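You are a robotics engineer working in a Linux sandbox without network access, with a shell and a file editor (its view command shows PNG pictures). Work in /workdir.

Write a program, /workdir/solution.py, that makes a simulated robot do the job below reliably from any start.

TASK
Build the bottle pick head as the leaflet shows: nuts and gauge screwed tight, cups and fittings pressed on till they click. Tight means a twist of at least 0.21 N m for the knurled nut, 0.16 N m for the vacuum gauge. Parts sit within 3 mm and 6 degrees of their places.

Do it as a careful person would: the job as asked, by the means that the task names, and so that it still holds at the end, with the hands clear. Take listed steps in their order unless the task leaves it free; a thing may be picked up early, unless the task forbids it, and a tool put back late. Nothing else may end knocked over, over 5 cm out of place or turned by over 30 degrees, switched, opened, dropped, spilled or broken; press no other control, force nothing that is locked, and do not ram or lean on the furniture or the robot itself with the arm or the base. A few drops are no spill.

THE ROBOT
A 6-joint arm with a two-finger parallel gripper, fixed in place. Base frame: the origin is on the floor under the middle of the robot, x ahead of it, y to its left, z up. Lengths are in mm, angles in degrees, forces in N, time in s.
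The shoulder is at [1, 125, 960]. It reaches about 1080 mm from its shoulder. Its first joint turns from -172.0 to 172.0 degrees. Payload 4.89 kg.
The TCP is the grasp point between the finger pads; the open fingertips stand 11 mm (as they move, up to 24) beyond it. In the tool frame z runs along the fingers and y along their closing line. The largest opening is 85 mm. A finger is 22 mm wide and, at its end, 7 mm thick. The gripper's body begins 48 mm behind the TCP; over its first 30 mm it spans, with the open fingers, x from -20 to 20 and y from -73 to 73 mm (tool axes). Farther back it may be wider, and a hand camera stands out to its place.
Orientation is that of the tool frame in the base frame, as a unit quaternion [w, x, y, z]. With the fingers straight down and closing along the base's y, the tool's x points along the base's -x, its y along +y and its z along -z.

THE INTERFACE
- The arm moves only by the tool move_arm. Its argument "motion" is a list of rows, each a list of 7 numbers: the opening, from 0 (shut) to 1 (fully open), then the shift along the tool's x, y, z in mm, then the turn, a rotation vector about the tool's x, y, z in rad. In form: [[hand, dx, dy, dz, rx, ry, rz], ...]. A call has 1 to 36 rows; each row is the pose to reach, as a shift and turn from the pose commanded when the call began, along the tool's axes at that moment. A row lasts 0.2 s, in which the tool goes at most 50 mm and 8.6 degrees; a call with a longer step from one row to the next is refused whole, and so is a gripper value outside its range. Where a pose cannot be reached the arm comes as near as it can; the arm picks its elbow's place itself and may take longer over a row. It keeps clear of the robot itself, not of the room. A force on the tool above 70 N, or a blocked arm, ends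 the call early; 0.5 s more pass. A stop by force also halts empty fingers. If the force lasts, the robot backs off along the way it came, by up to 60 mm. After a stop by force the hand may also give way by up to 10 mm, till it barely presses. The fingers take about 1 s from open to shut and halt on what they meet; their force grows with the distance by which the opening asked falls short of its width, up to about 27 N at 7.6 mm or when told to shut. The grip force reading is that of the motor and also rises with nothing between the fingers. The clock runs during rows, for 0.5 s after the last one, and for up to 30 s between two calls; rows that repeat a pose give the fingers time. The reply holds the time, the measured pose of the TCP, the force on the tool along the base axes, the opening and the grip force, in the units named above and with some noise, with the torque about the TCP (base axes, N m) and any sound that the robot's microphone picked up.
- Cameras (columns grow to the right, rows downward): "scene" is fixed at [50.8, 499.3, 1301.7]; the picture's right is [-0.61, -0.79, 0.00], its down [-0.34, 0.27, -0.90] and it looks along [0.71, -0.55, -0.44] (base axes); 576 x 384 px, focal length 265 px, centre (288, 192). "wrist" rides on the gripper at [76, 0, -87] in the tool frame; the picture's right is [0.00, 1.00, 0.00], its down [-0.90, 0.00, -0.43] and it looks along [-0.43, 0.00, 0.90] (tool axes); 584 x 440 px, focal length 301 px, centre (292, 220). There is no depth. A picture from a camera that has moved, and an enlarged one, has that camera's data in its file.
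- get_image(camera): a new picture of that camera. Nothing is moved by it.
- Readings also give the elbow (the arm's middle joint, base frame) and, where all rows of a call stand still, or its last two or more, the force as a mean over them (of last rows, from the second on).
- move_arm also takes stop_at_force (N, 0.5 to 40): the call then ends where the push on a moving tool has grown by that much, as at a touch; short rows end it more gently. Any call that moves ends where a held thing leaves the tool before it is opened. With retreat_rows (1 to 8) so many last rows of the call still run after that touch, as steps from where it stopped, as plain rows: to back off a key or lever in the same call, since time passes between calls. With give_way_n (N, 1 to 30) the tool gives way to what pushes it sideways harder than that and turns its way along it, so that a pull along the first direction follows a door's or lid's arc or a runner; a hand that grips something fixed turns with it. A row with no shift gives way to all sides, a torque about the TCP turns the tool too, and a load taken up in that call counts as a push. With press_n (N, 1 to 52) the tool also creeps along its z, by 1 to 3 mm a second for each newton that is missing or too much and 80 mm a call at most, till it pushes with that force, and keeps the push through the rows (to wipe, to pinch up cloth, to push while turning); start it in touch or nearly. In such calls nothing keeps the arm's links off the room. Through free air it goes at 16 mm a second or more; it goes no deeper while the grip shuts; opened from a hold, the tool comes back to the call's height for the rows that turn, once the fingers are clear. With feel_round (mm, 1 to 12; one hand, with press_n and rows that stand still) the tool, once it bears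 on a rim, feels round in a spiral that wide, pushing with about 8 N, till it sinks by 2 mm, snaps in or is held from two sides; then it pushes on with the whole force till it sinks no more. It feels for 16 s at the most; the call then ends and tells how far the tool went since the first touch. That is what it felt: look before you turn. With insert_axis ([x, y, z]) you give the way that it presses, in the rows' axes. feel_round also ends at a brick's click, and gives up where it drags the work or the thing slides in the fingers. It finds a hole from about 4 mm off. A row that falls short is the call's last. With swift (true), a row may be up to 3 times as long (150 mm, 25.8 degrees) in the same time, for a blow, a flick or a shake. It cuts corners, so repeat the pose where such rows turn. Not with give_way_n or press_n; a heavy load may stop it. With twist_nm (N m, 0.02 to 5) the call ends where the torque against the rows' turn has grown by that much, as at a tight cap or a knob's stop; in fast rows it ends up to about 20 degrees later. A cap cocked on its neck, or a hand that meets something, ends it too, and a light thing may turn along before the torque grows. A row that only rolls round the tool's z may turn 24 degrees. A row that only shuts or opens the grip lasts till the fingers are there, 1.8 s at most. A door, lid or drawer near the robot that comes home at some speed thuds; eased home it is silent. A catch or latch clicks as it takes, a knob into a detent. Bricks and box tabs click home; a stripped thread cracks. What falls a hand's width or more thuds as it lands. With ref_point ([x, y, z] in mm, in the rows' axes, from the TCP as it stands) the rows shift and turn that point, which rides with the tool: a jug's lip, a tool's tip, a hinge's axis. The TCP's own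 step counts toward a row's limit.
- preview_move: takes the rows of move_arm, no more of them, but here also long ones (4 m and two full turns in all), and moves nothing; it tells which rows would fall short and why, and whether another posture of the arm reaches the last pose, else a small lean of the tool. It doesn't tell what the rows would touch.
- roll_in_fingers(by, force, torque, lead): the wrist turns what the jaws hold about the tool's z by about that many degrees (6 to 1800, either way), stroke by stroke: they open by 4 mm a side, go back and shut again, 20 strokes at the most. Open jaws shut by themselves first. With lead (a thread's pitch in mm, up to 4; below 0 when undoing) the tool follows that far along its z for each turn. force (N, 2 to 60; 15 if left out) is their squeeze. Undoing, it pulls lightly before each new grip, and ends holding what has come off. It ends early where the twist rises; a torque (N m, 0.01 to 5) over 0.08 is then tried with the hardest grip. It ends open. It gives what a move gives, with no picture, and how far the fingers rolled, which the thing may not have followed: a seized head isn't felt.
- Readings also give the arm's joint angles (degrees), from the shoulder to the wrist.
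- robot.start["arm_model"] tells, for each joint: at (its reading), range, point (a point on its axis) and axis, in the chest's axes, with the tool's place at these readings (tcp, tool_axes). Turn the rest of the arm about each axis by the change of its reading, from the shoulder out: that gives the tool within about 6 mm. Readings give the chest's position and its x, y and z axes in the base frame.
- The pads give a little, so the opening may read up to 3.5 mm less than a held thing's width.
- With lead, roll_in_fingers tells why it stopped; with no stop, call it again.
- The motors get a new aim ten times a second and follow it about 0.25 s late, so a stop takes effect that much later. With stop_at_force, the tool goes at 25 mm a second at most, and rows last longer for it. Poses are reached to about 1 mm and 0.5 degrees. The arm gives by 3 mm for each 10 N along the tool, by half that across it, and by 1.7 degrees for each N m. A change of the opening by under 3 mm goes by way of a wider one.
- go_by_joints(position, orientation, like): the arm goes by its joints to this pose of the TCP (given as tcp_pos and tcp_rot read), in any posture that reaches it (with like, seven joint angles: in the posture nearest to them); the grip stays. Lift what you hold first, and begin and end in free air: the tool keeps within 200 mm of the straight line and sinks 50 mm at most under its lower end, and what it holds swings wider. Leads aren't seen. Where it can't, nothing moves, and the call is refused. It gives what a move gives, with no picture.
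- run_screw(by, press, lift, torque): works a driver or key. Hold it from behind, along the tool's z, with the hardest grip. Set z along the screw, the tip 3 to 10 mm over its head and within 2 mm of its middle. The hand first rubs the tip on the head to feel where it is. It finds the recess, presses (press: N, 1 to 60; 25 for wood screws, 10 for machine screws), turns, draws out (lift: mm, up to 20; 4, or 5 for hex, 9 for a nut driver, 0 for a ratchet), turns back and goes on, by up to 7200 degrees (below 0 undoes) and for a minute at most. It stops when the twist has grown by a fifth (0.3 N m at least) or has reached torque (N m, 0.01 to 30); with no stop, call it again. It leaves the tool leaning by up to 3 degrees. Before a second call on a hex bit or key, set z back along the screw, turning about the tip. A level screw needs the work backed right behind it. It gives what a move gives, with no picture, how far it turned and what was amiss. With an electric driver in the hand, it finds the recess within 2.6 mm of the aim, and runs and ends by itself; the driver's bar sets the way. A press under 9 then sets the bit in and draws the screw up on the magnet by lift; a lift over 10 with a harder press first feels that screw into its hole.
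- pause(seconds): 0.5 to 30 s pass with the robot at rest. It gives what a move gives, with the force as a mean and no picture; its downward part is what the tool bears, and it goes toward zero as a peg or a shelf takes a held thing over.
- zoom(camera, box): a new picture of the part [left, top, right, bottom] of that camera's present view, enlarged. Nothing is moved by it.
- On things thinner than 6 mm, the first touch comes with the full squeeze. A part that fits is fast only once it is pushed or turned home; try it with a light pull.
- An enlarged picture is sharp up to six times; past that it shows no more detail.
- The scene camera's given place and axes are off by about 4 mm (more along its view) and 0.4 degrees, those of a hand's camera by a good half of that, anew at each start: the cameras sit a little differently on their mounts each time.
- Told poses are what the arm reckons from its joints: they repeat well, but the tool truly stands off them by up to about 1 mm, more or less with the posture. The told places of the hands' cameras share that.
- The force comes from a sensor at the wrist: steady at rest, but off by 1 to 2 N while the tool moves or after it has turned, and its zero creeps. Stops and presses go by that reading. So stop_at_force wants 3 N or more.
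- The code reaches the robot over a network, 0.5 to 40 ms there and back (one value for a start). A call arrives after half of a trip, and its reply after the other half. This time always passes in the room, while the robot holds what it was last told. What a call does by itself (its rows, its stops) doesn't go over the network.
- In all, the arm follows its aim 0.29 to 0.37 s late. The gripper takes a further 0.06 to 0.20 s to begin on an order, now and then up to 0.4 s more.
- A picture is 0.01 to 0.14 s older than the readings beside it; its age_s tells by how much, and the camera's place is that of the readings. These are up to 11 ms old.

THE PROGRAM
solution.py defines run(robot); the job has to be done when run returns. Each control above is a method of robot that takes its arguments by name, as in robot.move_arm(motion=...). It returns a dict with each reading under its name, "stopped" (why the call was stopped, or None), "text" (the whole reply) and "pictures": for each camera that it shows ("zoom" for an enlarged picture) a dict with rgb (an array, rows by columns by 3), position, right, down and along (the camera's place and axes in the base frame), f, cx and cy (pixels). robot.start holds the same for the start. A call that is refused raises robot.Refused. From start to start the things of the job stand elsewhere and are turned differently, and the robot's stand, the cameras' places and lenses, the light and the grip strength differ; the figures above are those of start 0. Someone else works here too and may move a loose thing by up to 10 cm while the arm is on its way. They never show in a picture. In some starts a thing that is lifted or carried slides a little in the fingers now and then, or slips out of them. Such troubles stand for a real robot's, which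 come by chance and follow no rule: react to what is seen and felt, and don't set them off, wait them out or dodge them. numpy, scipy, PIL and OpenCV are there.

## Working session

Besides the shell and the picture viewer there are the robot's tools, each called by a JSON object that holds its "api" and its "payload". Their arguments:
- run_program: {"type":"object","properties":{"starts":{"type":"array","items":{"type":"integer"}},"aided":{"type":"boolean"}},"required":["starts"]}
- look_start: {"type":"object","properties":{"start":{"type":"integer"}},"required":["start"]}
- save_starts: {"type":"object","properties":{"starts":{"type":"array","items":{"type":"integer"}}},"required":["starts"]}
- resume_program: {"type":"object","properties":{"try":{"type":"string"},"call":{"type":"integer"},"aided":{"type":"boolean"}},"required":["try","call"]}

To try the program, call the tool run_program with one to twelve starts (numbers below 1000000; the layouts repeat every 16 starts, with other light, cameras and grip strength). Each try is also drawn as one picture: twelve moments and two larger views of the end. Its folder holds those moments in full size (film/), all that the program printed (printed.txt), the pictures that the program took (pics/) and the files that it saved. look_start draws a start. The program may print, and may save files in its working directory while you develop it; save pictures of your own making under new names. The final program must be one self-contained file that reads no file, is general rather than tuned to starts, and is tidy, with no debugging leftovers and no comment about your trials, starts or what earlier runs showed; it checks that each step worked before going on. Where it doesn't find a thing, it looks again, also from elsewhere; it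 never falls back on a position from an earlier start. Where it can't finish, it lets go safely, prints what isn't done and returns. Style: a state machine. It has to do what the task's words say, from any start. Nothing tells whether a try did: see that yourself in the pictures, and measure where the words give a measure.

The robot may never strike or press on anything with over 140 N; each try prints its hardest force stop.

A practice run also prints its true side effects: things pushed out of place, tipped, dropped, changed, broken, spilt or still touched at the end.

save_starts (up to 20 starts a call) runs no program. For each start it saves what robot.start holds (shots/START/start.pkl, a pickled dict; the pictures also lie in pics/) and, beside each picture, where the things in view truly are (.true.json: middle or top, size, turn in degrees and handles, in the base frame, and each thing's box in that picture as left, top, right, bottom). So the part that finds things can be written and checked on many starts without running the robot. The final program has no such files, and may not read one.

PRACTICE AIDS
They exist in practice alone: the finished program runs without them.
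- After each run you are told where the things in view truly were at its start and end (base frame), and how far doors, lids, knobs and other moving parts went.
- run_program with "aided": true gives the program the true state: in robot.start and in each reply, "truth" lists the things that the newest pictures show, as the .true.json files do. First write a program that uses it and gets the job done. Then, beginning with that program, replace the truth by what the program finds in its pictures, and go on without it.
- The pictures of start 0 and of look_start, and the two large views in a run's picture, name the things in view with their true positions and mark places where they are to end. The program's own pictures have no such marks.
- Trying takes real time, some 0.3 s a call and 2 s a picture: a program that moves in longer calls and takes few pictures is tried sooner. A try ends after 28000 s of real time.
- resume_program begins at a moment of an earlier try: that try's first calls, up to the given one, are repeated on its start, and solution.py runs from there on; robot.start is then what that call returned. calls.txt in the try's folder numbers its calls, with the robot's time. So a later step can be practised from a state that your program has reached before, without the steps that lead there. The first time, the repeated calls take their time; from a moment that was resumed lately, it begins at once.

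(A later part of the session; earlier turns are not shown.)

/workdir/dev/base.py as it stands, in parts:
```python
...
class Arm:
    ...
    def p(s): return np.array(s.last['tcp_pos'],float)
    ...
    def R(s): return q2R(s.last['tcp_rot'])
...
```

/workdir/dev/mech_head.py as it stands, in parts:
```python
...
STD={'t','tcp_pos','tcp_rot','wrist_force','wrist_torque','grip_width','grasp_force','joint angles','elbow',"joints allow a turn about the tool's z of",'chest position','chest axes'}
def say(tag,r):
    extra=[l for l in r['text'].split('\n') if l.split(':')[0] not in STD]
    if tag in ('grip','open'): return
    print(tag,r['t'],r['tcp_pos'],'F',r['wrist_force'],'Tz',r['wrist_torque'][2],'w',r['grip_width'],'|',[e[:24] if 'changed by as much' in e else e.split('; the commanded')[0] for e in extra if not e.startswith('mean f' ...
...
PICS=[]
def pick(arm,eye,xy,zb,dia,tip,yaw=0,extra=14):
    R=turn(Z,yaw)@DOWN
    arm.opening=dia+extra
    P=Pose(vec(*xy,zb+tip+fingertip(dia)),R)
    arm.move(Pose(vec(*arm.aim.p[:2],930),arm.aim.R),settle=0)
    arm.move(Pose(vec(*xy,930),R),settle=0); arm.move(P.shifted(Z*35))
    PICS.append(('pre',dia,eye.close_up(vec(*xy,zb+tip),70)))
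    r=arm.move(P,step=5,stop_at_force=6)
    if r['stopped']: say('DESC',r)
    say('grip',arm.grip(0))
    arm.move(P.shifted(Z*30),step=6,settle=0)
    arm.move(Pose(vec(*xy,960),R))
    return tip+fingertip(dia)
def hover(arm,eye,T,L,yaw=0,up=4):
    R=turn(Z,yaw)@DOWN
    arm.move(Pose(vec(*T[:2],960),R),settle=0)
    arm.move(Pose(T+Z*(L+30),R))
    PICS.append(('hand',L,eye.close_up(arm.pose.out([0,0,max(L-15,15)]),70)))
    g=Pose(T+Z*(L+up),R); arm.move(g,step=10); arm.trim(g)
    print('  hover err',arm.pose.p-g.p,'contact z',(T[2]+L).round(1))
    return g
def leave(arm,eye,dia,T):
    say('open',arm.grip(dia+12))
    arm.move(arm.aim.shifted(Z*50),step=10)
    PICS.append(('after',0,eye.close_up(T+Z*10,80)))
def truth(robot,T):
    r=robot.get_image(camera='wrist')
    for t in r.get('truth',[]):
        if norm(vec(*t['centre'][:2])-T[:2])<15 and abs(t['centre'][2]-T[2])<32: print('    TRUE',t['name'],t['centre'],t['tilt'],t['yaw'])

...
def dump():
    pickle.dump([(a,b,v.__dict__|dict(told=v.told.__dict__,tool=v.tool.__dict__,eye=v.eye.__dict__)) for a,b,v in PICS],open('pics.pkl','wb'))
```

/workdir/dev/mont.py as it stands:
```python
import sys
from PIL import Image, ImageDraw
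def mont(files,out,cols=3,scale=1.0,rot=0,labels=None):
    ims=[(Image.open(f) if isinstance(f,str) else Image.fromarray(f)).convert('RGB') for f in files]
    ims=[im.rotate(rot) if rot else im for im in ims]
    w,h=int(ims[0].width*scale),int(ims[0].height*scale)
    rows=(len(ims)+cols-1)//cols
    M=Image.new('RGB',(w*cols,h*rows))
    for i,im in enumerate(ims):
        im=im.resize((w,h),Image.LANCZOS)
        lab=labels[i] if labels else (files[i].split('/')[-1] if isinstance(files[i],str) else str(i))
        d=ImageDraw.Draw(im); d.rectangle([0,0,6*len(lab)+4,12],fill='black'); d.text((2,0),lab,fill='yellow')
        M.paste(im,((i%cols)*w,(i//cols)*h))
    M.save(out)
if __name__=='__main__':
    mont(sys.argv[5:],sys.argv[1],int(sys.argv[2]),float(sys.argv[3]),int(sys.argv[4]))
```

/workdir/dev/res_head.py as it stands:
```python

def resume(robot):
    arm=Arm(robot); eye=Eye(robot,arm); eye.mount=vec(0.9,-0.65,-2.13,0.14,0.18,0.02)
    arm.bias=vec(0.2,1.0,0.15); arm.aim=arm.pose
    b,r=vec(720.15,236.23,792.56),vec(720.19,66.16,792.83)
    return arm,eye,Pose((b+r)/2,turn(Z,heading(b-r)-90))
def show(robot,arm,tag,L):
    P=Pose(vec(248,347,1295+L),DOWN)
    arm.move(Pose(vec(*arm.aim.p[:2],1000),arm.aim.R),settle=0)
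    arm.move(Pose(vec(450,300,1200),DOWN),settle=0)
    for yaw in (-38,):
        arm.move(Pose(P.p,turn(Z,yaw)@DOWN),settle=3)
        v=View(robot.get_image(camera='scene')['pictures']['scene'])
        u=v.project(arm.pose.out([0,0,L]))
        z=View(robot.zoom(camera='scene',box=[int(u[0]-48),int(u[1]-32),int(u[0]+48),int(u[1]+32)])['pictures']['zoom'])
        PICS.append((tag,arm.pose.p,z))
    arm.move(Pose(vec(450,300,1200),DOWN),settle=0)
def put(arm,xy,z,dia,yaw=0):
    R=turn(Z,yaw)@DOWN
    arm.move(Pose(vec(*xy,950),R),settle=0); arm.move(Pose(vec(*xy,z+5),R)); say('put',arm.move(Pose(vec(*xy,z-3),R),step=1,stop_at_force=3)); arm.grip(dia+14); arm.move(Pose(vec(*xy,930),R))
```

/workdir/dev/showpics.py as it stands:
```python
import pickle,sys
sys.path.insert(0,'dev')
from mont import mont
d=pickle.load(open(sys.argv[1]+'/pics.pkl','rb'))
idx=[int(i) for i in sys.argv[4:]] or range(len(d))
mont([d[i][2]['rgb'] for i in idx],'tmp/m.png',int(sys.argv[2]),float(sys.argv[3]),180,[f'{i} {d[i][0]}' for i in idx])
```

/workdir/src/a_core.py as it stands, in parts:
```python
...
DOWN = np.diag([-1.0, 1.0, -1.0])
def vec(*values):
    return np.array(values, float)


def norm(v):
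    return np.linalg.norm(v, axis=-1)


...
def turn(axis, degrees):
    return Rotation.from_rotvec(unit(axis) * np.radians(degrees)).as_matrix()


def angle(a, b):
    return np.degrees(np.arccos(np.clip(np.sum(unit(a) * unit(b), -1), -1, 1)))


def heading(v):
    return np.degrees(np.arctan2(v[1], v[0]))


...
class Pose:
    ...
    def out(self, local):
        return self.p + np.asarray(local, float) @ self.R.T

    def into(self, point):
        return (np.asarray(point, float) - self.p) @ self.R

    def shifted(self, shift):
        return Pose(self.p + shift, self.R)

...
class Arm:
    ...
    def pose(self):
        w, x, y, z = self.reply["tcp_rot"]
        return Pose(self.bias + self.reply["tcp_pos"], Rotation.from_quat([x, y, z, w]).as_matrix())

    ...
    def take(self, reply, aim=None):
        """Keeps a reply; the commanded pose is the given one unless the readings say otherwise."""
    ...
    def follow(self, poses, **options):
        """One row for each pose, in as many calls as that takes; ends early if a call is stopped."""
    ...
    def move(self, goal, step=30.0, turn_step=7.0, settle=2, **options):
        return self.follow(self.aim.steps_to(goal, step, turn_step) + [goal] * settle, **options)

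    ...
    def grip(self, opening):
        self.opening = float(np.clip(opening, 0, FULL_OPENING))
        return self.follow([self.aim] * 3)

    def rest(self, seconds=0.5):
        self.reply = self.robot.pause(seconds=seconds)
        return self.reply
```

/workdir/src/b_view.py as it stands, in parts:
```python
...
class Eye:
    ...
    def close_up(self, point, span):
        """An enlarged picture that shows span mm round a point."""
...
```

View /workdir/tmp/m.png

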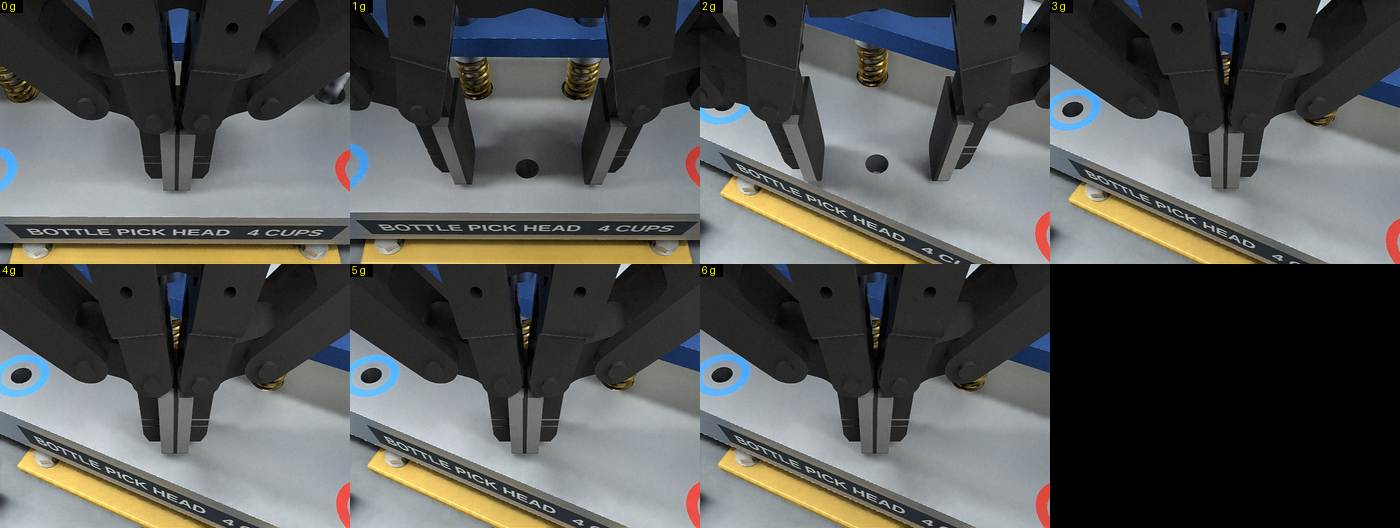

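```bash
cd /workdir
cat > dev/ex10.py <<'E'

def run(robot):
    arm,eye,M=resume(robot)
    def look():
        PICS.append(('g',0,eye.close_up(T+Z*33,110)))
    try:
        for xy,v,tip in (((600.5,-192),-26,10),((681.2,-301),26,13)):
            L=pick(arm,eye,xy,740.6,33,tip,90); print('w',arm.width)
            T=M.out([50,v,70]); g=hover(arm,eye,T,L,90)
            r=arm.follow([arm.aim]*5,press_n=12,feel_round=2); arm.aim=arm.pose; say('cup',r); print('depth',g.p[2]-4-arm.pose.p[2],[k for k in r if k not in STD]); truth(robot,T)
            leave(arm,eye,33,T); truth(robot,T)
        PICS.clear()
        L=pick(arm,eye,(586.5,-59.5),740.6,40,26,0); print('w',arm.width)
        T=M.out([0,0,0]); g=hover(arm,eye,T,L,0)
        r=arm.follow([arm.aim]*5,press_n=6,feel_round=2); arm.aim=arm.pose; say('gauge',r); print('depth',g.p[2]-4-arm.pose.p[2])
        look()
        arm.grip(48); look(); arm.move(Pose(arm.aim.p,turn(Z,25)@DOWN)); look()
        for k in range(40):
            r=arm.take(robot.roll_in_fingers(by=50,force=15,torque=0.22,lead=1.0))
            if k<2 or r['stopped']: say('roll %d'%k,r); print(heading(-arm.pose.R[:,0]),angle(arm.pose.R[:,2],-Z)); look()
            if r['stopped']: break
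            arm.opening=48
            arm.move(Pose(arm.aim.p,turn(Z,25)@DOWN),turn_step=8)
        print('depth',g.p[2]-4-arm.pose.p[2])
        arm.rest()
    finally:
        dump()
E
cat src/a_core.py src/b_view.py dev/mech_head.py dev/res_head.py dev/ex10.py > solution.py
```

```text
(no output)
```

{"api": "resume_program", "payload": {"try": "014_start0", "call": 447, "aided": true}}

```text
start 0: the program ran to its end; ended at 1148 s after 69 calls; force stops 0; side effects: head gauge on the floor; picture: runs/017_start0/film.png
truly, at the start (base frame, mm): coil spring middle [603.0, 575.0, 752.0], turned -80.0 degrees; cup stem middle [803.0, 556.0, 790.0], turned -5.0 degrees; coil spring middle [788.0, 339.0, 752.0], turned 152.0 degrees; cup stem middle [798.0, 504.0, 790.0], turned -5.0 degrees; coil spring middle [884.0, 531.0, 752.0], turned 141.0 degrees; cup stem middle [793.0, 453.0, 790.0], turned -5.0 degrees; coil spring middle [675.0, 57.0, 752.0], turned 145.0 degrees; cup stem middle [788.0, 401.0, 790.0], turned -5.0 degrees; spacer sleeve middle [886.0, 465.0, 754.0], turned -27.0 degrees; spacer sleeve middle [715.0, 462.0, 772.0], turned 118.0 degrees; keeper bar middle [583.0, 189.0, 756.0], turned -95.0 degrees; suction cup middle [681.0, -302.0, 755.0], turned 72.0 degrees; suction cup middle [746.0, -283.0, 754.0], turned -23.0 degrees; suction cup middle [600.0, -193.0, 755.0], turned -8.0 degrees; suction cup middle [840.0, -249.0, 755.0], turned 38.0 degrees; knurled nut middle [557.0, 208.0, 750.0], turned 120.0 degrees
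truly, at the end (base frame, mm): cup stem middle [770.0, 229.0, 816.0], turned -5.0 degrees; coil spring middle [770.0, 176.0, 800.0], turned 150.0 degrees; cup stem middle [770.0, 176.0, 816.0], turned -11.0 degrees; coil spring middle [854.0, 458.0, 752.0], turned 141.0 degrees; cup stem middle [770.0, 124.0, 816.0], turned -6.0 degrees; coil spring middle [770.0, 123.0, 800.0], turned -125.0 degrees; cup stem middle [770.0, 71.0, 814.0], turned -7.0 degrees; spacer sleeve middle [769.0, 290.0, 806.0], turned 116.0 degrees; keeper bar middle [770.0, 151.0, 824.0], turned -90.0 degrees; suction cup middle [770.0, 176.0, 868.0], turned 72.0 degrees; suction cup middle [746.0, -283.0, 754.0], turned -23.0 degrees; suction cup middle [840.0, -249.0, 755.0], turned 38.0 degrees; knurled nut middle [556.0, 208.0, 747.0], turned 137.0 degrees; blue air fitting middle [600.0, 379.0, 758.0], turned 95.0 degrees; knurled nut middle [770.0, 290.0, 835.0], turned -46.0 degrees; vacuum gauge middle [529.0, -409.0, 19.0], turned 123.0 degrees
w 32.0
  hover err [0.62 0.39 0.62] contact z 896.1
cup 1059.1 [769.7, 123.3, 886.2] F [0.1, 0.2, 1.2] Tz -0.01 w 32.0 | ['the tool went since the first touch: [-1.0, -1.3, -8.8]', 'heard: snap', 'stopped in row 5: it sank and bears again, or is held from two sides']
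depth 9.777044403180525 ['stopped', 'text', 'mean force', 'the tool went since the first touch', 'heard', 'stopped in row 5', 'truth', 'pictures']
    TRUE suction cup [770.0, 124.0, 868.0] 0 -9.0
    TRUE suction cup [770.0, 124.0, 868.0] 0 -9.0
w 32.3
  hover err [-0.56 -0.01  0.42] contact z 899.1
cup 1094.2 [769.7, 176.2, 890.1] F [-0.2, 0.4, 1.1] Tz -0.02 w 32.3 | ['the tool went since the first touch: [0.1, 0.0, -0.8]', 'heard: snap', 'stopped in row 5: it sank and bears again, or is held from two sides']
depth 8.877044403180548 ['stopped', 'text', 'mean force', 'the tool went since the first touch', 'heard', 'stopped in row 5', 'truth', 'pictures']
    TRUE suction cup [770.0, 176.0, 868.0] 0 72.0
    TRUE suction cup [770.0, 176.0, 868.0] 0 72.0
w 0.0
  hover err [ 0.13 -0.19  0.36] contact z 841.3
gauge 1139.6 [721.6, 149.7, 815.6] F [-3.7, 1.8, 6.1] Tz -0.02 w 0.0 | ['the tool went since the first touch: [1.4, -0.4, 0.0]']
depth 25.543188376068997
roll 0 1146.9 [721.6, 149.6, 815.8] F [0.4, 0.8, -0.6] Tz 0.01 w 0.0 | ['fingers rolled: 0.0', 'strokes: 0', 'stopped: the jaws are shut, and hold nothing']
25.65434607763388 0.22919324097579433
depth 25.343188376069065
```

```bash
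cd /workdir && tail -1 runs/017_start0/calls.txt; python dev/showpics.py runs/017_start0 4 0.6
```

```text
516 1147.9 s pause
```

View /workdir/tmp/m.png

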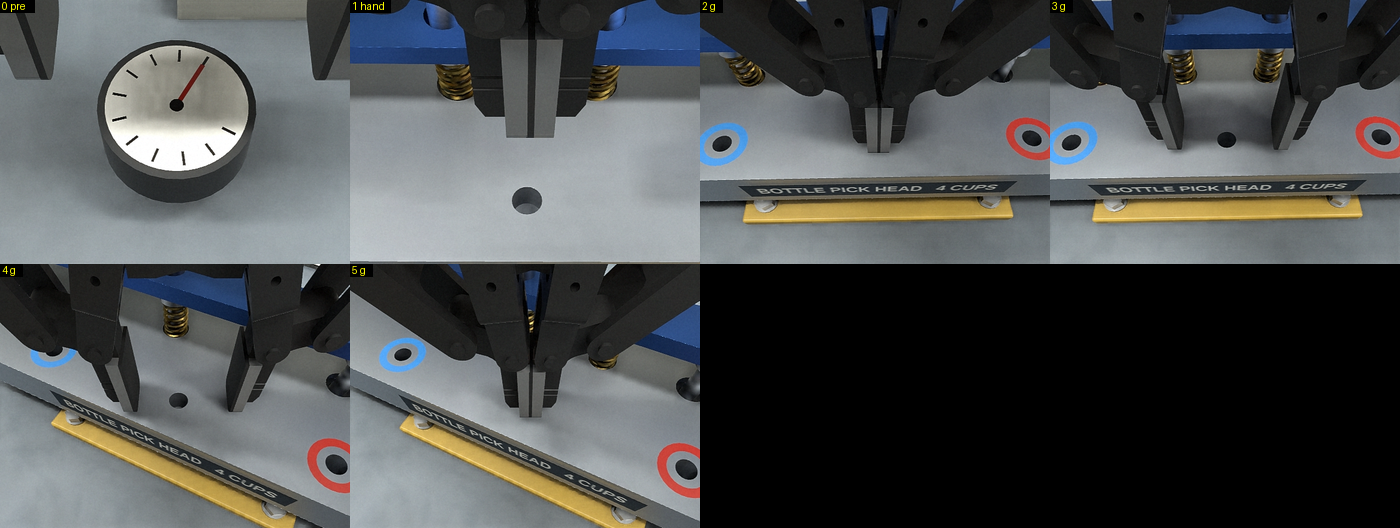

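```bash
cd /workdir && tail -24 runs/017_start0/calls.txt | tr '\n' ';'; ls runs/017_start0/film runs/016_start0/film; diff <(cut -d' ' -f1,2 runs/015_start0/calls.txt) <(cut -d' ' -f1,2 runs/016_start0/calls.txt) | head -5
```

```text
493 1098.0 s zoom;494 1098.0 s get_image;495 1099.5 s move_arm;496 1102.8 s move_arm;497 1104.6 s move_arm;498 1104.7 s zoom;499 1107.2 s move_arm;500 1108.8 s move_arm;501 1110.5 s move_arm;502 1112.9 s move_arm;503 1115.3 s move_arm;504 1117.0 s move_arm;505 1117.0 s zoom;506 1118.7 s move_arm;507 1120.0 s move_arm;508 1139.6 s move_arm;509 1139.7 s zoom;510 1142.2 s move_arm;511 1142.2 s zoom;512 1144.1 s move_arm;513 1144.1 s zoom;514 1146.9 s roll_in_fingers;515 1146.9 s zoom;516 1147.9 s pause;runs/016_start0/film:
00_1025s.png
01_1025s.png
02_1080s.png
03_1080s.png
04_1080s.png
05_1139s.png
06_1139s.png
07_1200s.png
08_1200s.png
09_1200s.png
10_1219s.png
11_1219s.png

runs/017_start0/film:
00_1025s.png
01_1025s.png
02_1082s.png
03_1082s.png
04_1082s.png
05_1082s.png
06_1140s.png
07_1140s.png
08_1140s.png
09_1140s.png
10_1148s.png
11_1148s.png
500c500
< 500 1107.7
---
> 500 1107.8
502c502
```

View /workdir/runs/017_start0/film.png

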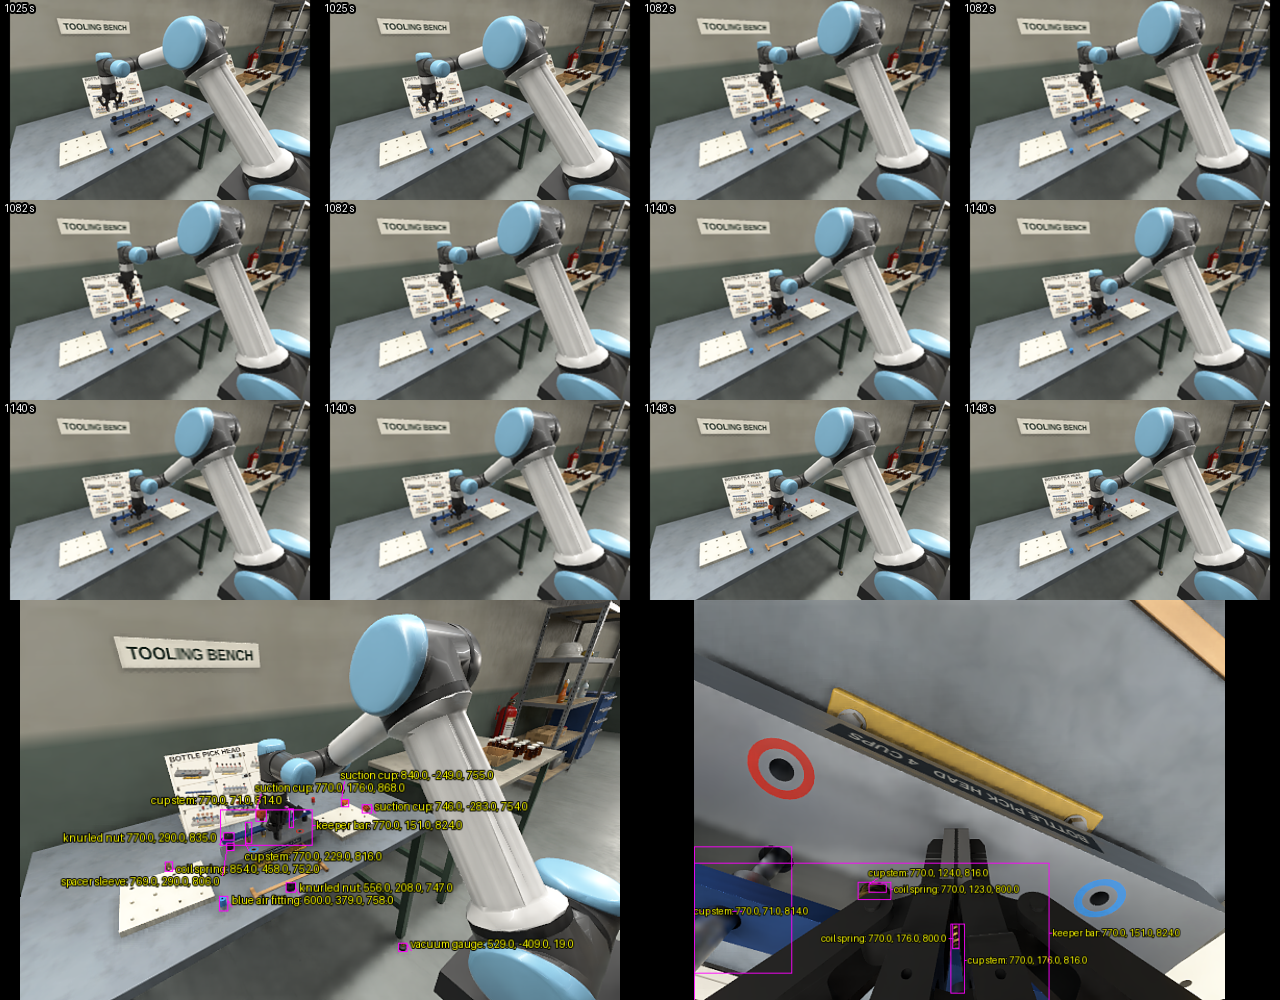

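```bash
cd /workdir && python - <<'E'
s=open('dev/mech_head.py').read()
s=s.replace("""    say('grip',arm.grip(0))
    arm.move(P.shifted(Z*30),step=6,settle=0)
    arm.move(Pose(vec(*xy,960),R))""","""    say('gripped',arm.grip(0))
    say('lift',arm.move(P.shifted(Z*30),step=6,settle=0))
    say('up',arm.move(Pose(vec(*xy,960),R)))""")
open('dev/mech_head.py','w').write(s)
E
cat src/a_core.py src/b_view.py dev/mech_head.py dev/res_head.py dev/ex10.py > solution.py
```

```text
(no output)
```

{"api": "resume_program", "payload": {"try": "014_start0", "call": 447, "aided": true}}

```text
start 0: the program ran to its end; ended at 1393 s after 127 calls; force stops 0; side effects: none; picture: runs/018_start0/film.png
truly, at the start (base frame, mm): coil spring middle [603.0, 575.0, 752.0], turned -80.0 degrees; cup stem middle [803.0, 556.0, 790.0], turned -5.0 degrees; coil spring middle [788.0, 339.0, 752.0], turned 152.0 degrees; cup stem middle [798.0, 504.0, 790.0], turned -5.0 degrees; coil spring middle [884.0, 531.0, 752.0], turned 141.0 degrees; cup stem middle [793.0, 453.0, 790.0], turned -5.0 degrees; coil spring middle [675.0, 57.0, 752.0], turned 145.0 degrees; cup stem middle [788.0, 401.0, 790.0], turned -5.0 degrees; spacer sleeve middle [886.0, 465.0, 754.0], turned -27.0 degrees; spacer sleeve middle [715.0, 462.0, 772.0], turned 118.0 degrees; keeper bar middle [583.0, 189.0, 756.0], turned -95.0 degrees; suction cup middle [681.0, -302.0, 755.0], turned 72.0 degrees; suction cup middle [746.0, -283.0, 754.0], turned -23.0 degrees; suction cup middle [600.0, -193.0, 755.0], turned -8.0 degrees; suction cup middle [840.0, -249.0, 755.0], turned 38.0 degrees; knurled nut middle [557.0, 208.0, 750.0], turned 120.0 degrees
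truly, at the end (base frame, mm): coil spring middle [770.0, 229.0, 800.0], turned 15.0 degrees; cup stem middle [770.0, 229.0, 816.0], turned -5.0 degrees; coil spring middle [770.0, 176.0, 800.0], turned 150.0 degrees; cup stem middle [770.0, 176.0, 816.0], turned -11.0 degrees; coil spring middle [854.0, 458.0, 752.0], turned 141.0 degrees; cup stem middle [770.0, 124.0, 816.0], turned -6.0 degrees; coil spring middle [770.0, 123.0, 800.0], turned -125.0 degrees; cup stem middle [770.0, 71.0, 814.0], turned -7.0 degrees; spacer sleeve middle [770.0, 11.0, 806.0], turned -25.0 degrees; spacer sleeve middle [769.0, 290.0, 806.0], turned 116.0 degrees; keeper bar middle [770.0, 151.0, 824.0], turned -90.0 degrees; suction cup middle [746.0, -283.0, 754.0], turned -23.0 degrees; suction cup middle [770.0, 124.0, 868.0], turned -9.0 degrees; suction cup middle [840.0, -249.0, 755.0], turned 38.0 degrees; knurled nut middle [556.0, 208.0, 747.0], turned 137.0 degrees; blue air fitting middle [600.0, 379.0, 758.0], turned 95.0 degrees
 F [0.1, -0.1, -0.2] Tz -0.02 w 32.0 | []
lift 1039.5 [601.2, -193.6, 804.0] F [-0.1, 0.1, 0.0] Tz -0.03 w 32.0 | []
up 1041.7 [600.7, -193.3, 959.9] F [0.0, -0.2, -0.3] Tz -0.03 w 32.0 | []
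w 32.0
  hover err [ 0.22 -0.11 -0.18] contact z 896.1
cup 1051.6 [770.5, 123.9, 887.1] F [-0.7, -0.3, 0.5] Tz -0.02 w 32.0 | ['the tool went since the first touch: [0.1, -0.2, -0.8]', 'heard: snap', 'stopped in row 5: it sank and bears again, or is held from two sides']
depth 8.877044403180548 ['stopped', 'text', 'mean force', 'the tool went since the first touch', 'heard', 'stopped in row 5', 'truth', 'pictures']
    TRUE suction cup [771.0, 124.0, 868.0] 0 -9.0
    TRUE suction cup [770.0, 124.0, 868.0] 0 -9.0
gripped 1066.7 [681.5, -301.6, 776.8] F [-0.7, -0.3, 0.8] Tz -0.01 w 32.3 | []
lift 1068.4 [681.8, -301.6, 806.7] F [-0.3, 0.2, -0.5] Tz -0.03 w 32.3 | []
up 1070.7 [681.5, -301.6, 959.4] F [0.0, -0.4, -0.3] Tz -0.02 w 32.3 | []
w 32.3
  hover err [-0.36 -0.71  0.62] contact z 899.1
cup 1088.7 [769.8, 176.4, 889.6] F [0.0, 0.7, 0.3] Tz -0.01 w 32.3 | ['the tool went since the first touch: [0.0, 0.0, -0.7]', 'heard: snap', 'stopped in row 5: it sank and bears again, or is held from two sides']
depth 9.377044403180548 ['stopped', 'text', 'mean force', 'the tool went since the first touch', 'heard', 'stopped in row 5', 'truth', 'pictures']
    TRUE suction cup [770.0, 176.0, 868.0] 1 73.0
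    TRUE suction cup [770.0, 176.0, 868.0] 0 73.0
gripped 1103.3 [586.5, -60.5, 788.9] F [0.2, 0.1, 0.1] Tz 0.0 w 39.4 | []
lift 1105.0 [586.5, -60.7, 818.5] F [-0.4, 0.1, -1.2] Tz -0.02 w 39.4 | []
up 1107.0 [586.0, -60.4, 959.3] F [-0.1, 0.2, -1.7] Tz -0.03 w 39.4 | []
w 39.4
  hover err [ 0.33 -0.19  0.06] contact z 841.3
gauge 1124.9 [720.0, 150.3, 836.5] F [0.6, 1.0, 0.2] Tz 0.01 w 39.4 | ['the tool went since the first touch: [-0.1, 0.0, 0.0]', 'stopped in row 5: it sank and bears again, or is held from two sides']
depth 4.64318837606902
roll 0 1134.7 [720.1, 150.3, 836.6] F [-0.2, -0.2, 0.0] Tz -0.02 w 58.5 | ['fingers rolled: 50.0', 'strokes: 1']
-25.181925601908407 0.1145857916865286
roll 1 1143.7 [720.2, 150.2, 836.8] F [-0.7, 0.2, -0.2] Tz -0.01 w 58.5 | ['fingers rolled: 50.0', 'strokes: 1']
-25.07014384415155 0.22922121014215677
roll 28 1391.7 [720.0, 150.3, 834.9] F [0.5, 0.9, -0.4] Tz -0.02 w 58.8 | ['fingers rolled: 29.0', 'strokes: 2', 'stopped: the twist at the wrist rose to the torque asked for']
20.148685179407163 0.11454285049245742
depth 6.2431883760690425
```

```bash
cd /workdir && tail -1 runs/018_start0/calls.txt; python dev/showpics.py runs/018_start0 4 0.6
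```

```text
574 1392.8 s pause
```

View /workdir/tmp/m.png

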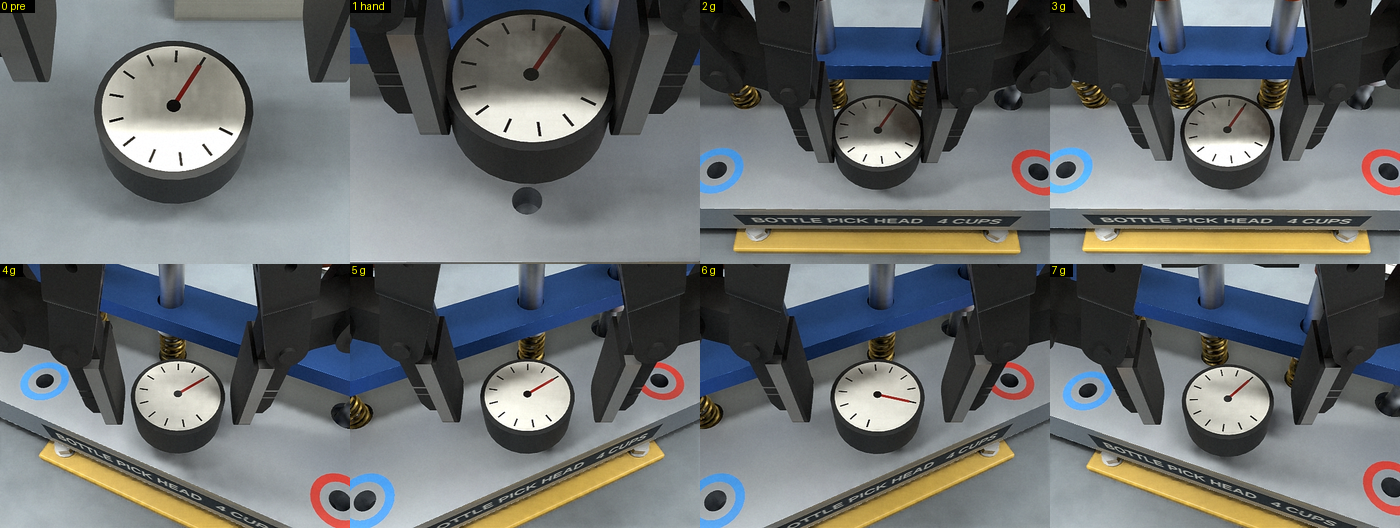

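```bash
cd /workdir
python dev/showpics.py runs/010_start0 6 0.46 0 1 2 3 4 5 6 7 8 9 10 11 12 13 14 18 19 20 21 22 23 24 25 26
```

```text
(no output)
```

View /workdir/tmp/m.png

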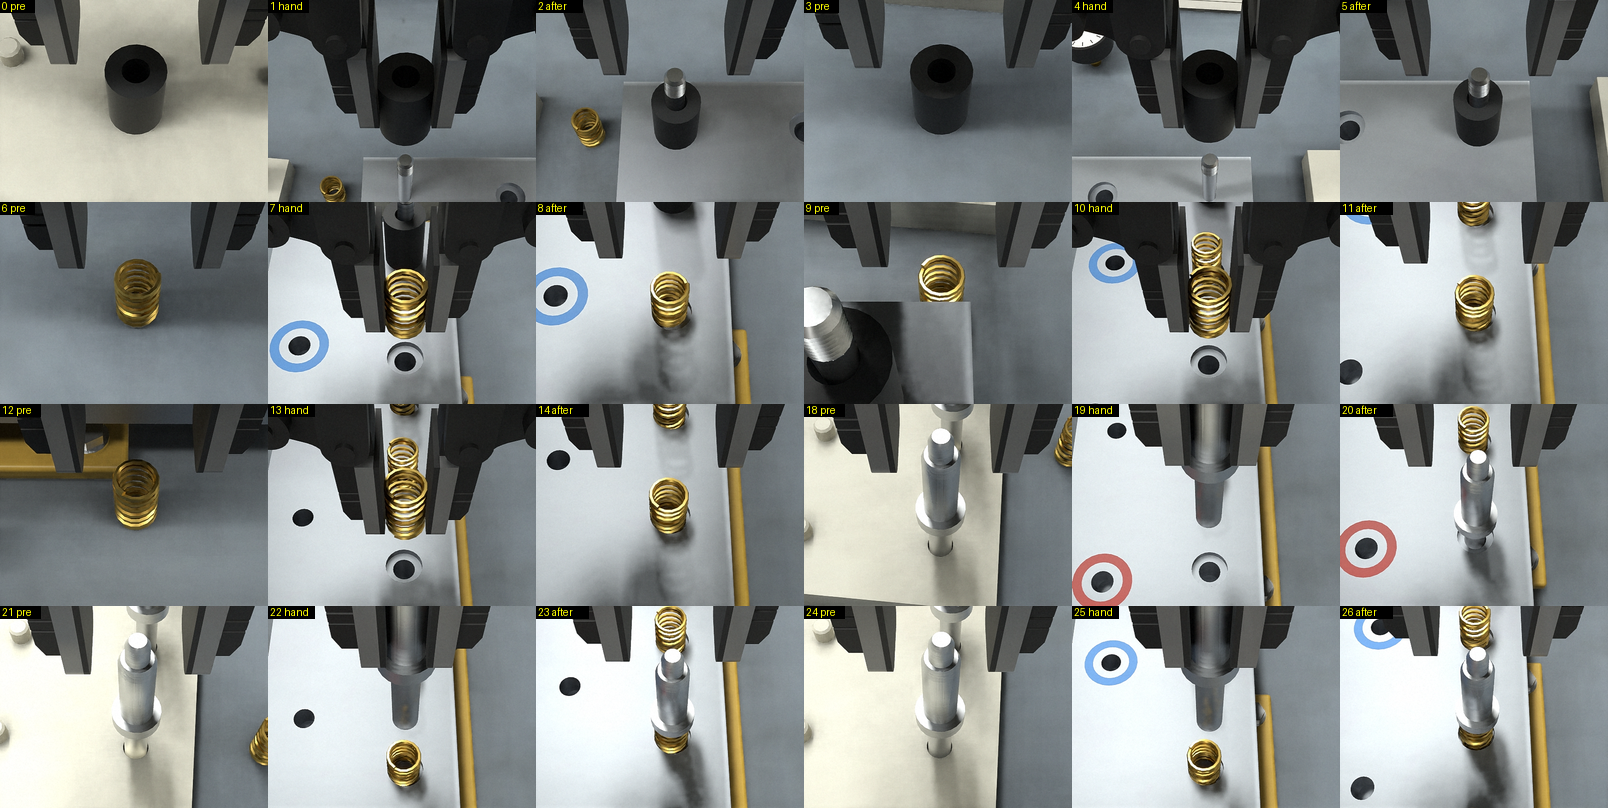

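```bash
cd /workdir && cat dev/ex2.py dev/sv.py
```

```text
def run(robot):
    a=Arm(robot)
    sc,ang,c=find_bar(robot.start['pictures']['scene'])
    yaw=ang-90
    if Rz(yaw)[:2,0]@(c-BASE[:2])<0: yaw+=180
    F=Rz(yaw); c=np.array([*c,740.])
    out=dict(yaw=yaw,c=c,views=[],truth=[])
    def view(u,v,h,roll,tilt):
        R=Rz(yaw+roll)@Ry(tilt)@DOWN
        P=c+F@[u,v,h]-R@CAM
        for k in range(30):
            if reach(P,R): break
            d=P-BASE; d[2]=0; P=P-10*d/np.linalg.norm(d)
        a.go(P,R)
        r=robot.get_image(camera='wrist')
        out['views'].append(r['pictures']['wrist']); out['truth']+=r.get('truth',[])
    view(0,0,480,0,0)
    for v in [-420,-210,0,210,420]: view(20,v,400,0,8)
    for v in [380,130,-120,-370]: view(230,v,420,90,0)
    view(100,-300,420,0,0)
    for v in [-380,-130,120,370]: view(230,v,420,-90,0)
    pickle.dump(out,open('survey.pkl','wb'))
    (b,_),(r,_)=find_rings(out['views'][3],c,yaw)
    cal=[]
    view(0,0,400,0,0)
    for ir,X in enumerate((b,r)):
        L=[(0,0,70),(-65,0,70),(-130,0,70),(-130,0,160),(0,0,160),(130,0,160),(130,0,70),(65,0,70),(0,-25,80),(0,20,80),(0,0,70)]
        for roll,tilt,h in L:
            R=Rz(yaw+roll)@Ry(tilt)@DOWN
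            P=X-R[:,2]*h
            if not reach(P,R): continue
            a.go(P,R)
            robot.pause(seconds=0.5)
            p=robot.get_image(camera='wrist')['pictures']['wrist']
            z=zoom_at(robot,p,X,4)['pictures']['zoom']
            cal.append(dict(ir=ir,X=X,roll=roll,tilt=tilt,h=h,p=p,z=z,P=P,R=R,last={k:v for k,v in a.last.items() if k!='truth'}))
    pickle.dump(cal,open('cal.pkl','wb'))
exec(open('dev/base.py').read())
import sys; sys.path.insert(0,'dev')
from mont import mont
from PIL import Image
def mosaic(d,z=750,res=1.0,idx=None):
    F=Rz(d['yaw']); c=d['c']
    o=c+F@[480,560,0]; nx,ny=int(1120/res),int(600/res)
    cc,rr=np.meshgrid(np.arange(nx),np.arange(ny))
    X=o+cc[...,None]*res*(-F[:,1])+rr[...,None]*res*(-F[:,0]); X[...,2]=z
    best=np.full((ny,nx),1e9); out=np.zeros((ny,nx,3),np.uint8)
    for i,p in enumerate(d['views']):
        if idx and i not in idx: continue
        im=ortho(p,z,o,-F[:,1],-F[:,0],nx,ny,res)
        uv=proj(p,X); u,v=uv[...,0],uv[...,1]
        ok=(u>2)&(u<581)&(v>2)&((v<262)|((u>195)&(u<385)&(v<415)))
        dist=np.linalg.norm((X-p['position'])[...,:2],axis=-1)+1e9*(~ok)
        m=dist<best; out[m]=im[m]; best[m]=dist[m]
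    return out
if __name__=='__main__':
    ims=[mosaic(pickle.load(open(f,'rb'))) for f in sys.argv[2:]]
    mont(ims,sys.argv[1],2,0.85,0,sys.argv[2:])
```

```bash
cd /workdir && python dev/sv.py tmp/m.png runs/005_start{1,2,6}/survey.pkl runs/006_start{8,12,15}/survey.pkl
```

```text
(no output)
```

View /workdir/tmp/m.png

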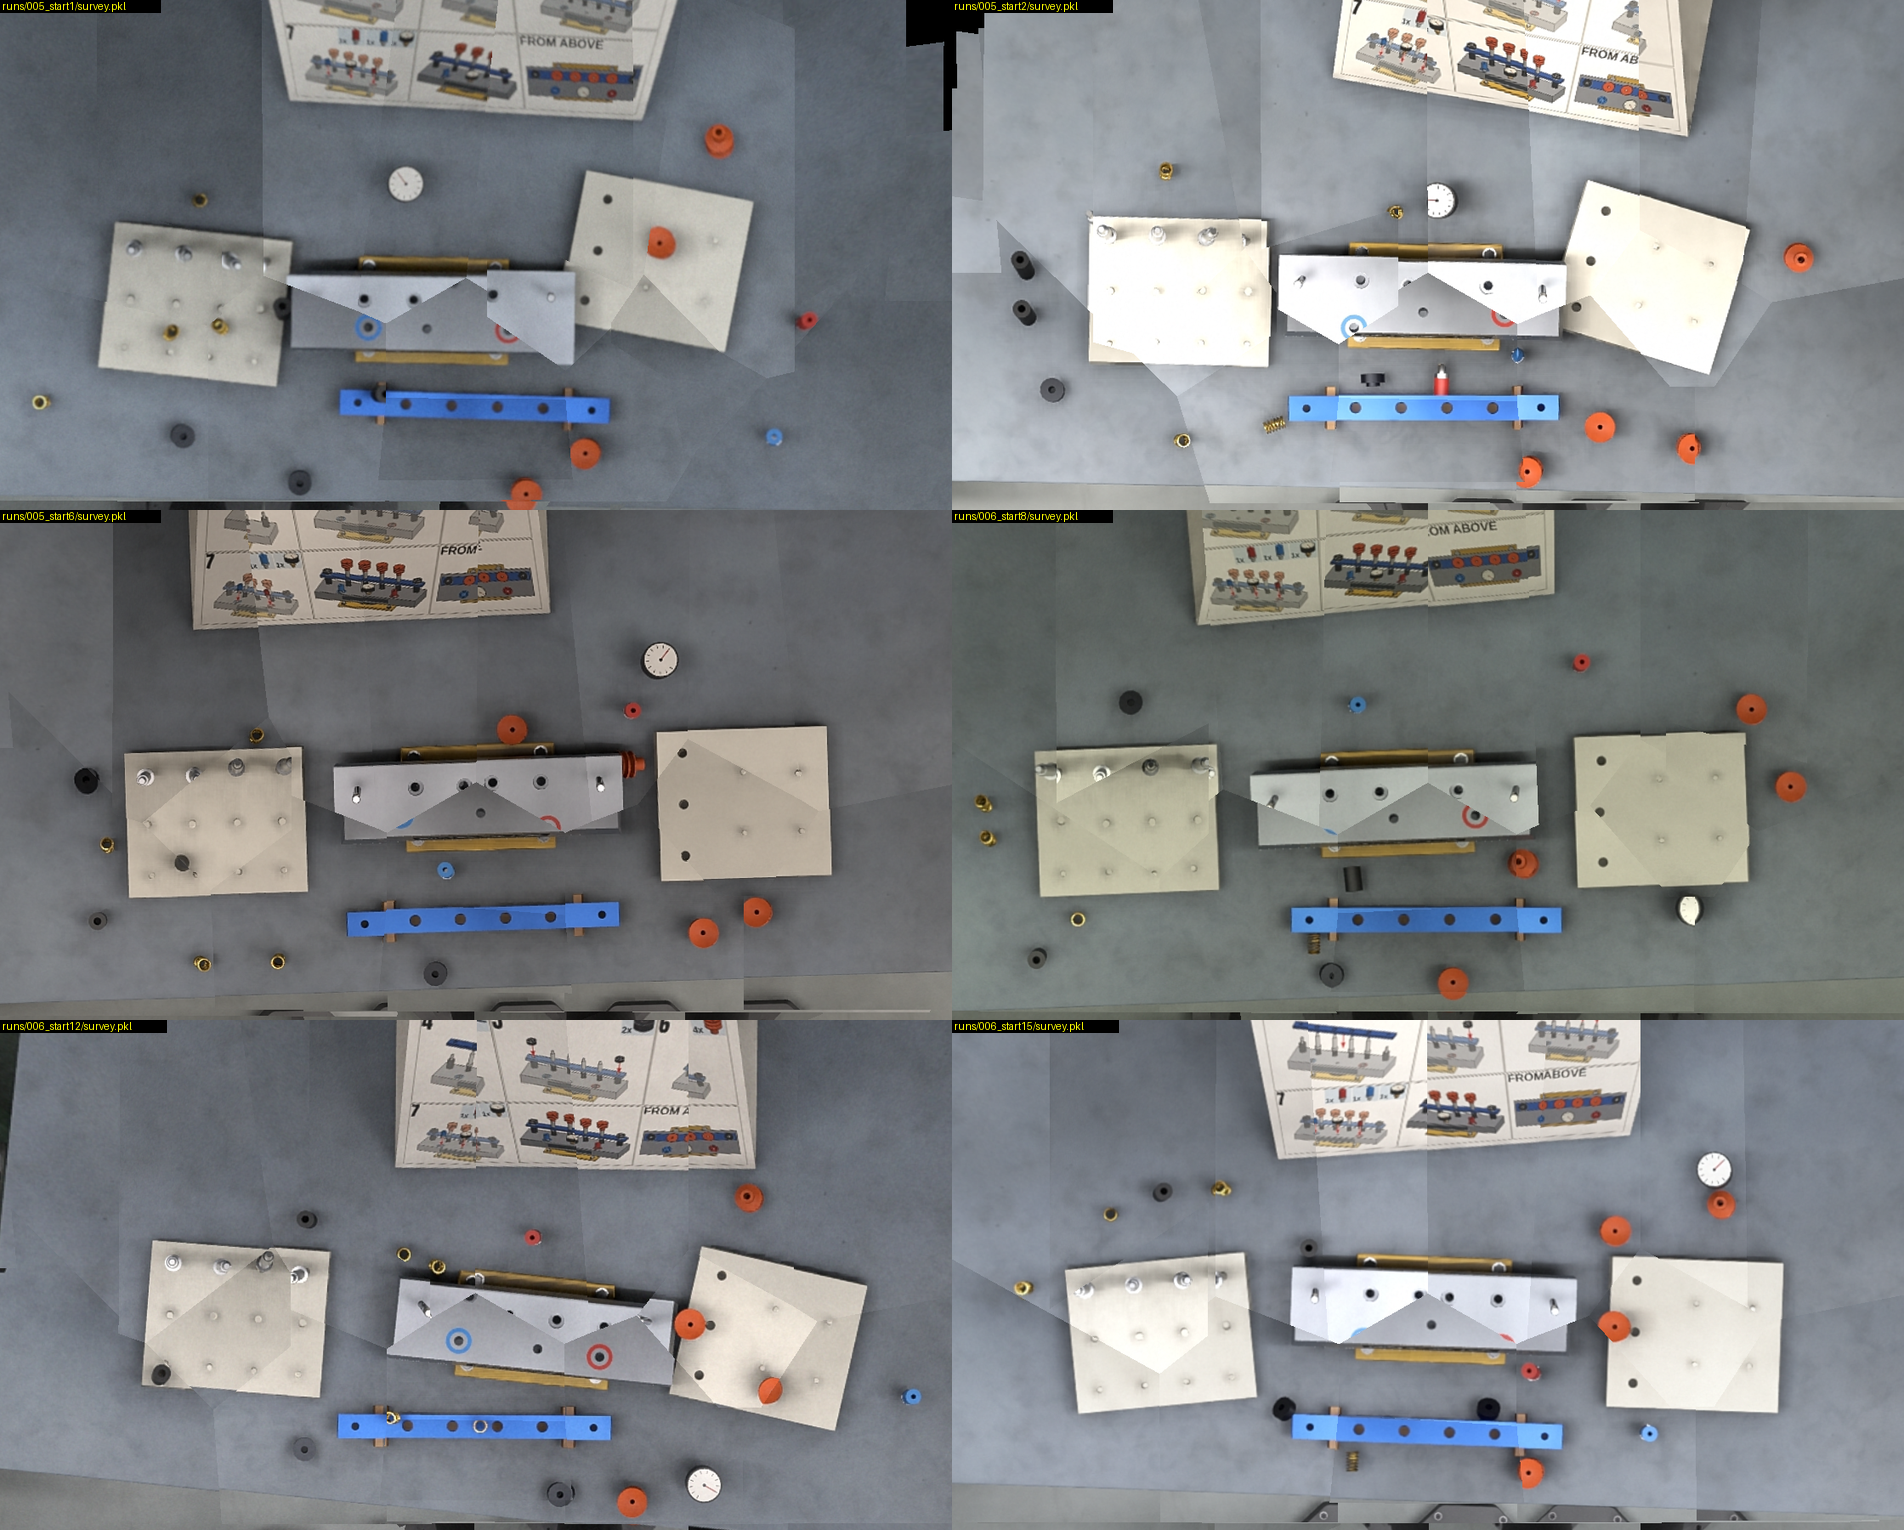

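```bash
cd /workdir && cat > dev/truths.py <<'E'
exec(open('dev/lib.py').read())
B={}; exec(open('dev/base.py').read(),B)
from collections import Counter
out={}
for n in range(16):
    d=pickle.load(open(f'runs/00{5 if n<8 else 6}_start{n}/survey.pkl','rb'))
    T=[]
    for t in d['truth']:
        if not any(t['name']==u['name'] and norm(vec(*t['centre'])-u['centre'])<6 for u in T): T.append(t)
    (b,_),(r,_)=B['find_rings'](d['views'][3],d['c'],d['yaw'])
    M=Pose((b+r)/2*vec(1,1,0)+Z*792,turn(Z,heading(b-r)-90))
    c=Counter(t['name'].split()[-1] for t in T)
    parts=np.array([M.into(t['centre']) for t in T if t['name'].split()[-1] in('spring','sleeve','nut','cup','fitting','gauge')])
    print(n,'M r,bear,yaw',round(norm(M.p[:2]-[60,0])),round(heading(M.p-vec(60,0,0))),round(heading(M.R[:,0])),len(parts),parts.min(0).round()[:2],parts.max(0).round()[:2],
      [(t['name'][:6],*M.into(t['centre']).round().astype(int).tolist()[:2],round(t['yaw']+90-heading(M.R[:,0]))) for t in sorted(T,key=lambda t:t['name']) if t['name'].split()[-1] in('board','leaflet','bar')])
    out[n]=(M.__dict__,T)
print(c, T[0])
pickle.dump(out,open('tmp/truths.pkl','wb'))
E
python dev/truths.py
```

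```text
0 M r,bear,yaw 675 13 0 13 [-161. -451.] [167. 426.] [('keeper', -135, 40, -5)]
1 M r,bear,yaw 694 32 45 13 [-177. -404.] [235. 457.] [('keeper', -80, -52, -1)]
2 M r,bear,yaw 671 66 45 15 [-168. -441.] [171. 470.] [('keeper', -99, -2, 1)]
3 M r,bear,yaw 550 -33 0 15 [-182. -450.] [128. 449.] [('keeper', -116, 0, 0), ('stem b', 11, 310, 0)]
4 M r,bear,yaw 610 5 0 15 [-182. -458.] [161. 452.] [('cup bo', 14, -312, 0), ('keeper', -113, -3, 0), ('leafle', 321, 96, -7)]
5 M r,bear,yaw 593 20 0 12 [-160. -488.] [168. 436.] [('keeper', -113, -2, 0)]
6 M r,bear,yaw 627 14 -1 14 [-178. -325.] [182. 450.] [('cup bo', 14, -310, 1), ('keeper', -114, -2, 1), ('leafle', 339, 123, 1)]
7 M r,bear,yaw 676 48 45 15 [-168. -336.] [155. 409.] [('keeper', -111, 2, 0)]
8 M r,bear,yaw 661 5 0 11 [-180. -464.] [160. 480.] [('keeper', -108, -33, -2)]
9 M r,bear,yaw 592 20 0 12 [-155. -374.] [193. 405.] [('keeper', -134, 82, -6)]
10 M r,bear,yaw 579 -49 -45 15 [-167. -291.] [165. 367.] [('keeper', -110, -12, 2)]
11 M r,bear,yaw 636 -29 0 12 [-161. -455.] [154. 492.] [('keeper', -88, -106, 2)]
12 M r,bear,yaw 625 14 0 13 [-158. -450.] [211. 430.] [('keeper', -88, 56, 6)]
13 M r,bear,yaw 663 9 0 11 [-146. -452.] [171. 451.] [('keeper', -120, 24, -1)]
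14 M r,bear,yaw 610 4 0 12 [-186. -462.] [172. 481.] [('keeper', -128, 13, 0)]
15 M r,bear,yaw 576 15 0 12 [-153. -336.] [169. 480.] [('keeper', -111, -1, 0)]
Counter({'spring': 4, 'stem': 4, 'cup': 4, 'sleeve': 2, 'bar': 1, 'nut': 1, 'fitting': 1}) {'name': 'coil spring', 'centre': [656.0, 631.0, 752.0], 'size': [16.0, 16.0, 25.0], 'yaw': 97.0, 'tilt': 0, 'foot_top_z': [740.0, 765.0]}
```

```bash
cd /workdir && df -h . | tail -1; du -sh runs; ls runs/010_start0/pics | wc -l; ls runs/010_start0/pics | head -8; ls runs/010_start0/pics | tail -4; grep -c -E "zoom|get_image" runs/010_start0/calls.txt; cat runs/010_start0/pics/$(ls runs/010_start0/pics | grep json | sed -n 5p); echo; cat start0/pics/000_wrist.json; ls -la --time-style=full-iso runs/01[1-8]_start0/solution.py runs/01[1-8]_start0/film.png | awk '{print $7,$9}'
```

```text
/dev/vda        252G  2.4G   79G   3% /
993M	runs
96
000_scene.json
000_scene.png
000_wrist.json
000_wrist.png
002_zoom.json
002_zoom.png
005_zoom.json
005_zoom.png
296_zoom.json
296_zoom.png
297_wrist.json
297_wrist.png
46
{"position": [644.0, 235.6, 1049.0], "right": [0.0023, 1.0, -0.001], "down": [0.902, -0.0016, 0.4317], "along": [0.4317, -0.0019, -0.902], "f": 1794.6, "cx": 292.0, "cy": 509.0, "age_s": 0.018}
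{"position": [405.9, 346.8, 1183.0], "right": [-0.0018, 1.0, -0.0013], "down": [0.9028, 0.0022, 0.4301], "along": [0.4301, -0.0004, -0.9028], "f": 301.2, "cx": 292.0, "cy": 220.0, "age_s": 0.044}00:00:00.000000000 runs/011_start0/film.png
02:09:32.856514862 runs/011_start0/solution.py
00:00:00.000000000 runs/012_start0/film.png
02:19:01.000130833 runs/012_start0/solution.py
00:00:00.000000000 runs/013_start0/film.png
02:20:54.033207686 runs/013_start0/solution.py
00:00:00.000000000 runs/014_start0/film.png
02:23:59.640915076 runs/014_start0/solution.py
00:00:00.000000000 runs/015_start0/film.png
02:28:23.405858027 runs/015_start0/solution.py
00:00:00.000000000 runs/016_start0/film.png
02:32:23.877794058 runs/016_start0/solution.py
00:00:00.000000000 runs/017_start0/film.png
02:35:01.881083094 runs/017_start0/solution.py
00:00:00.000000000 runs/018_start0/film.png
02:37:07.923026002 runs/018_start0/solution.py
```

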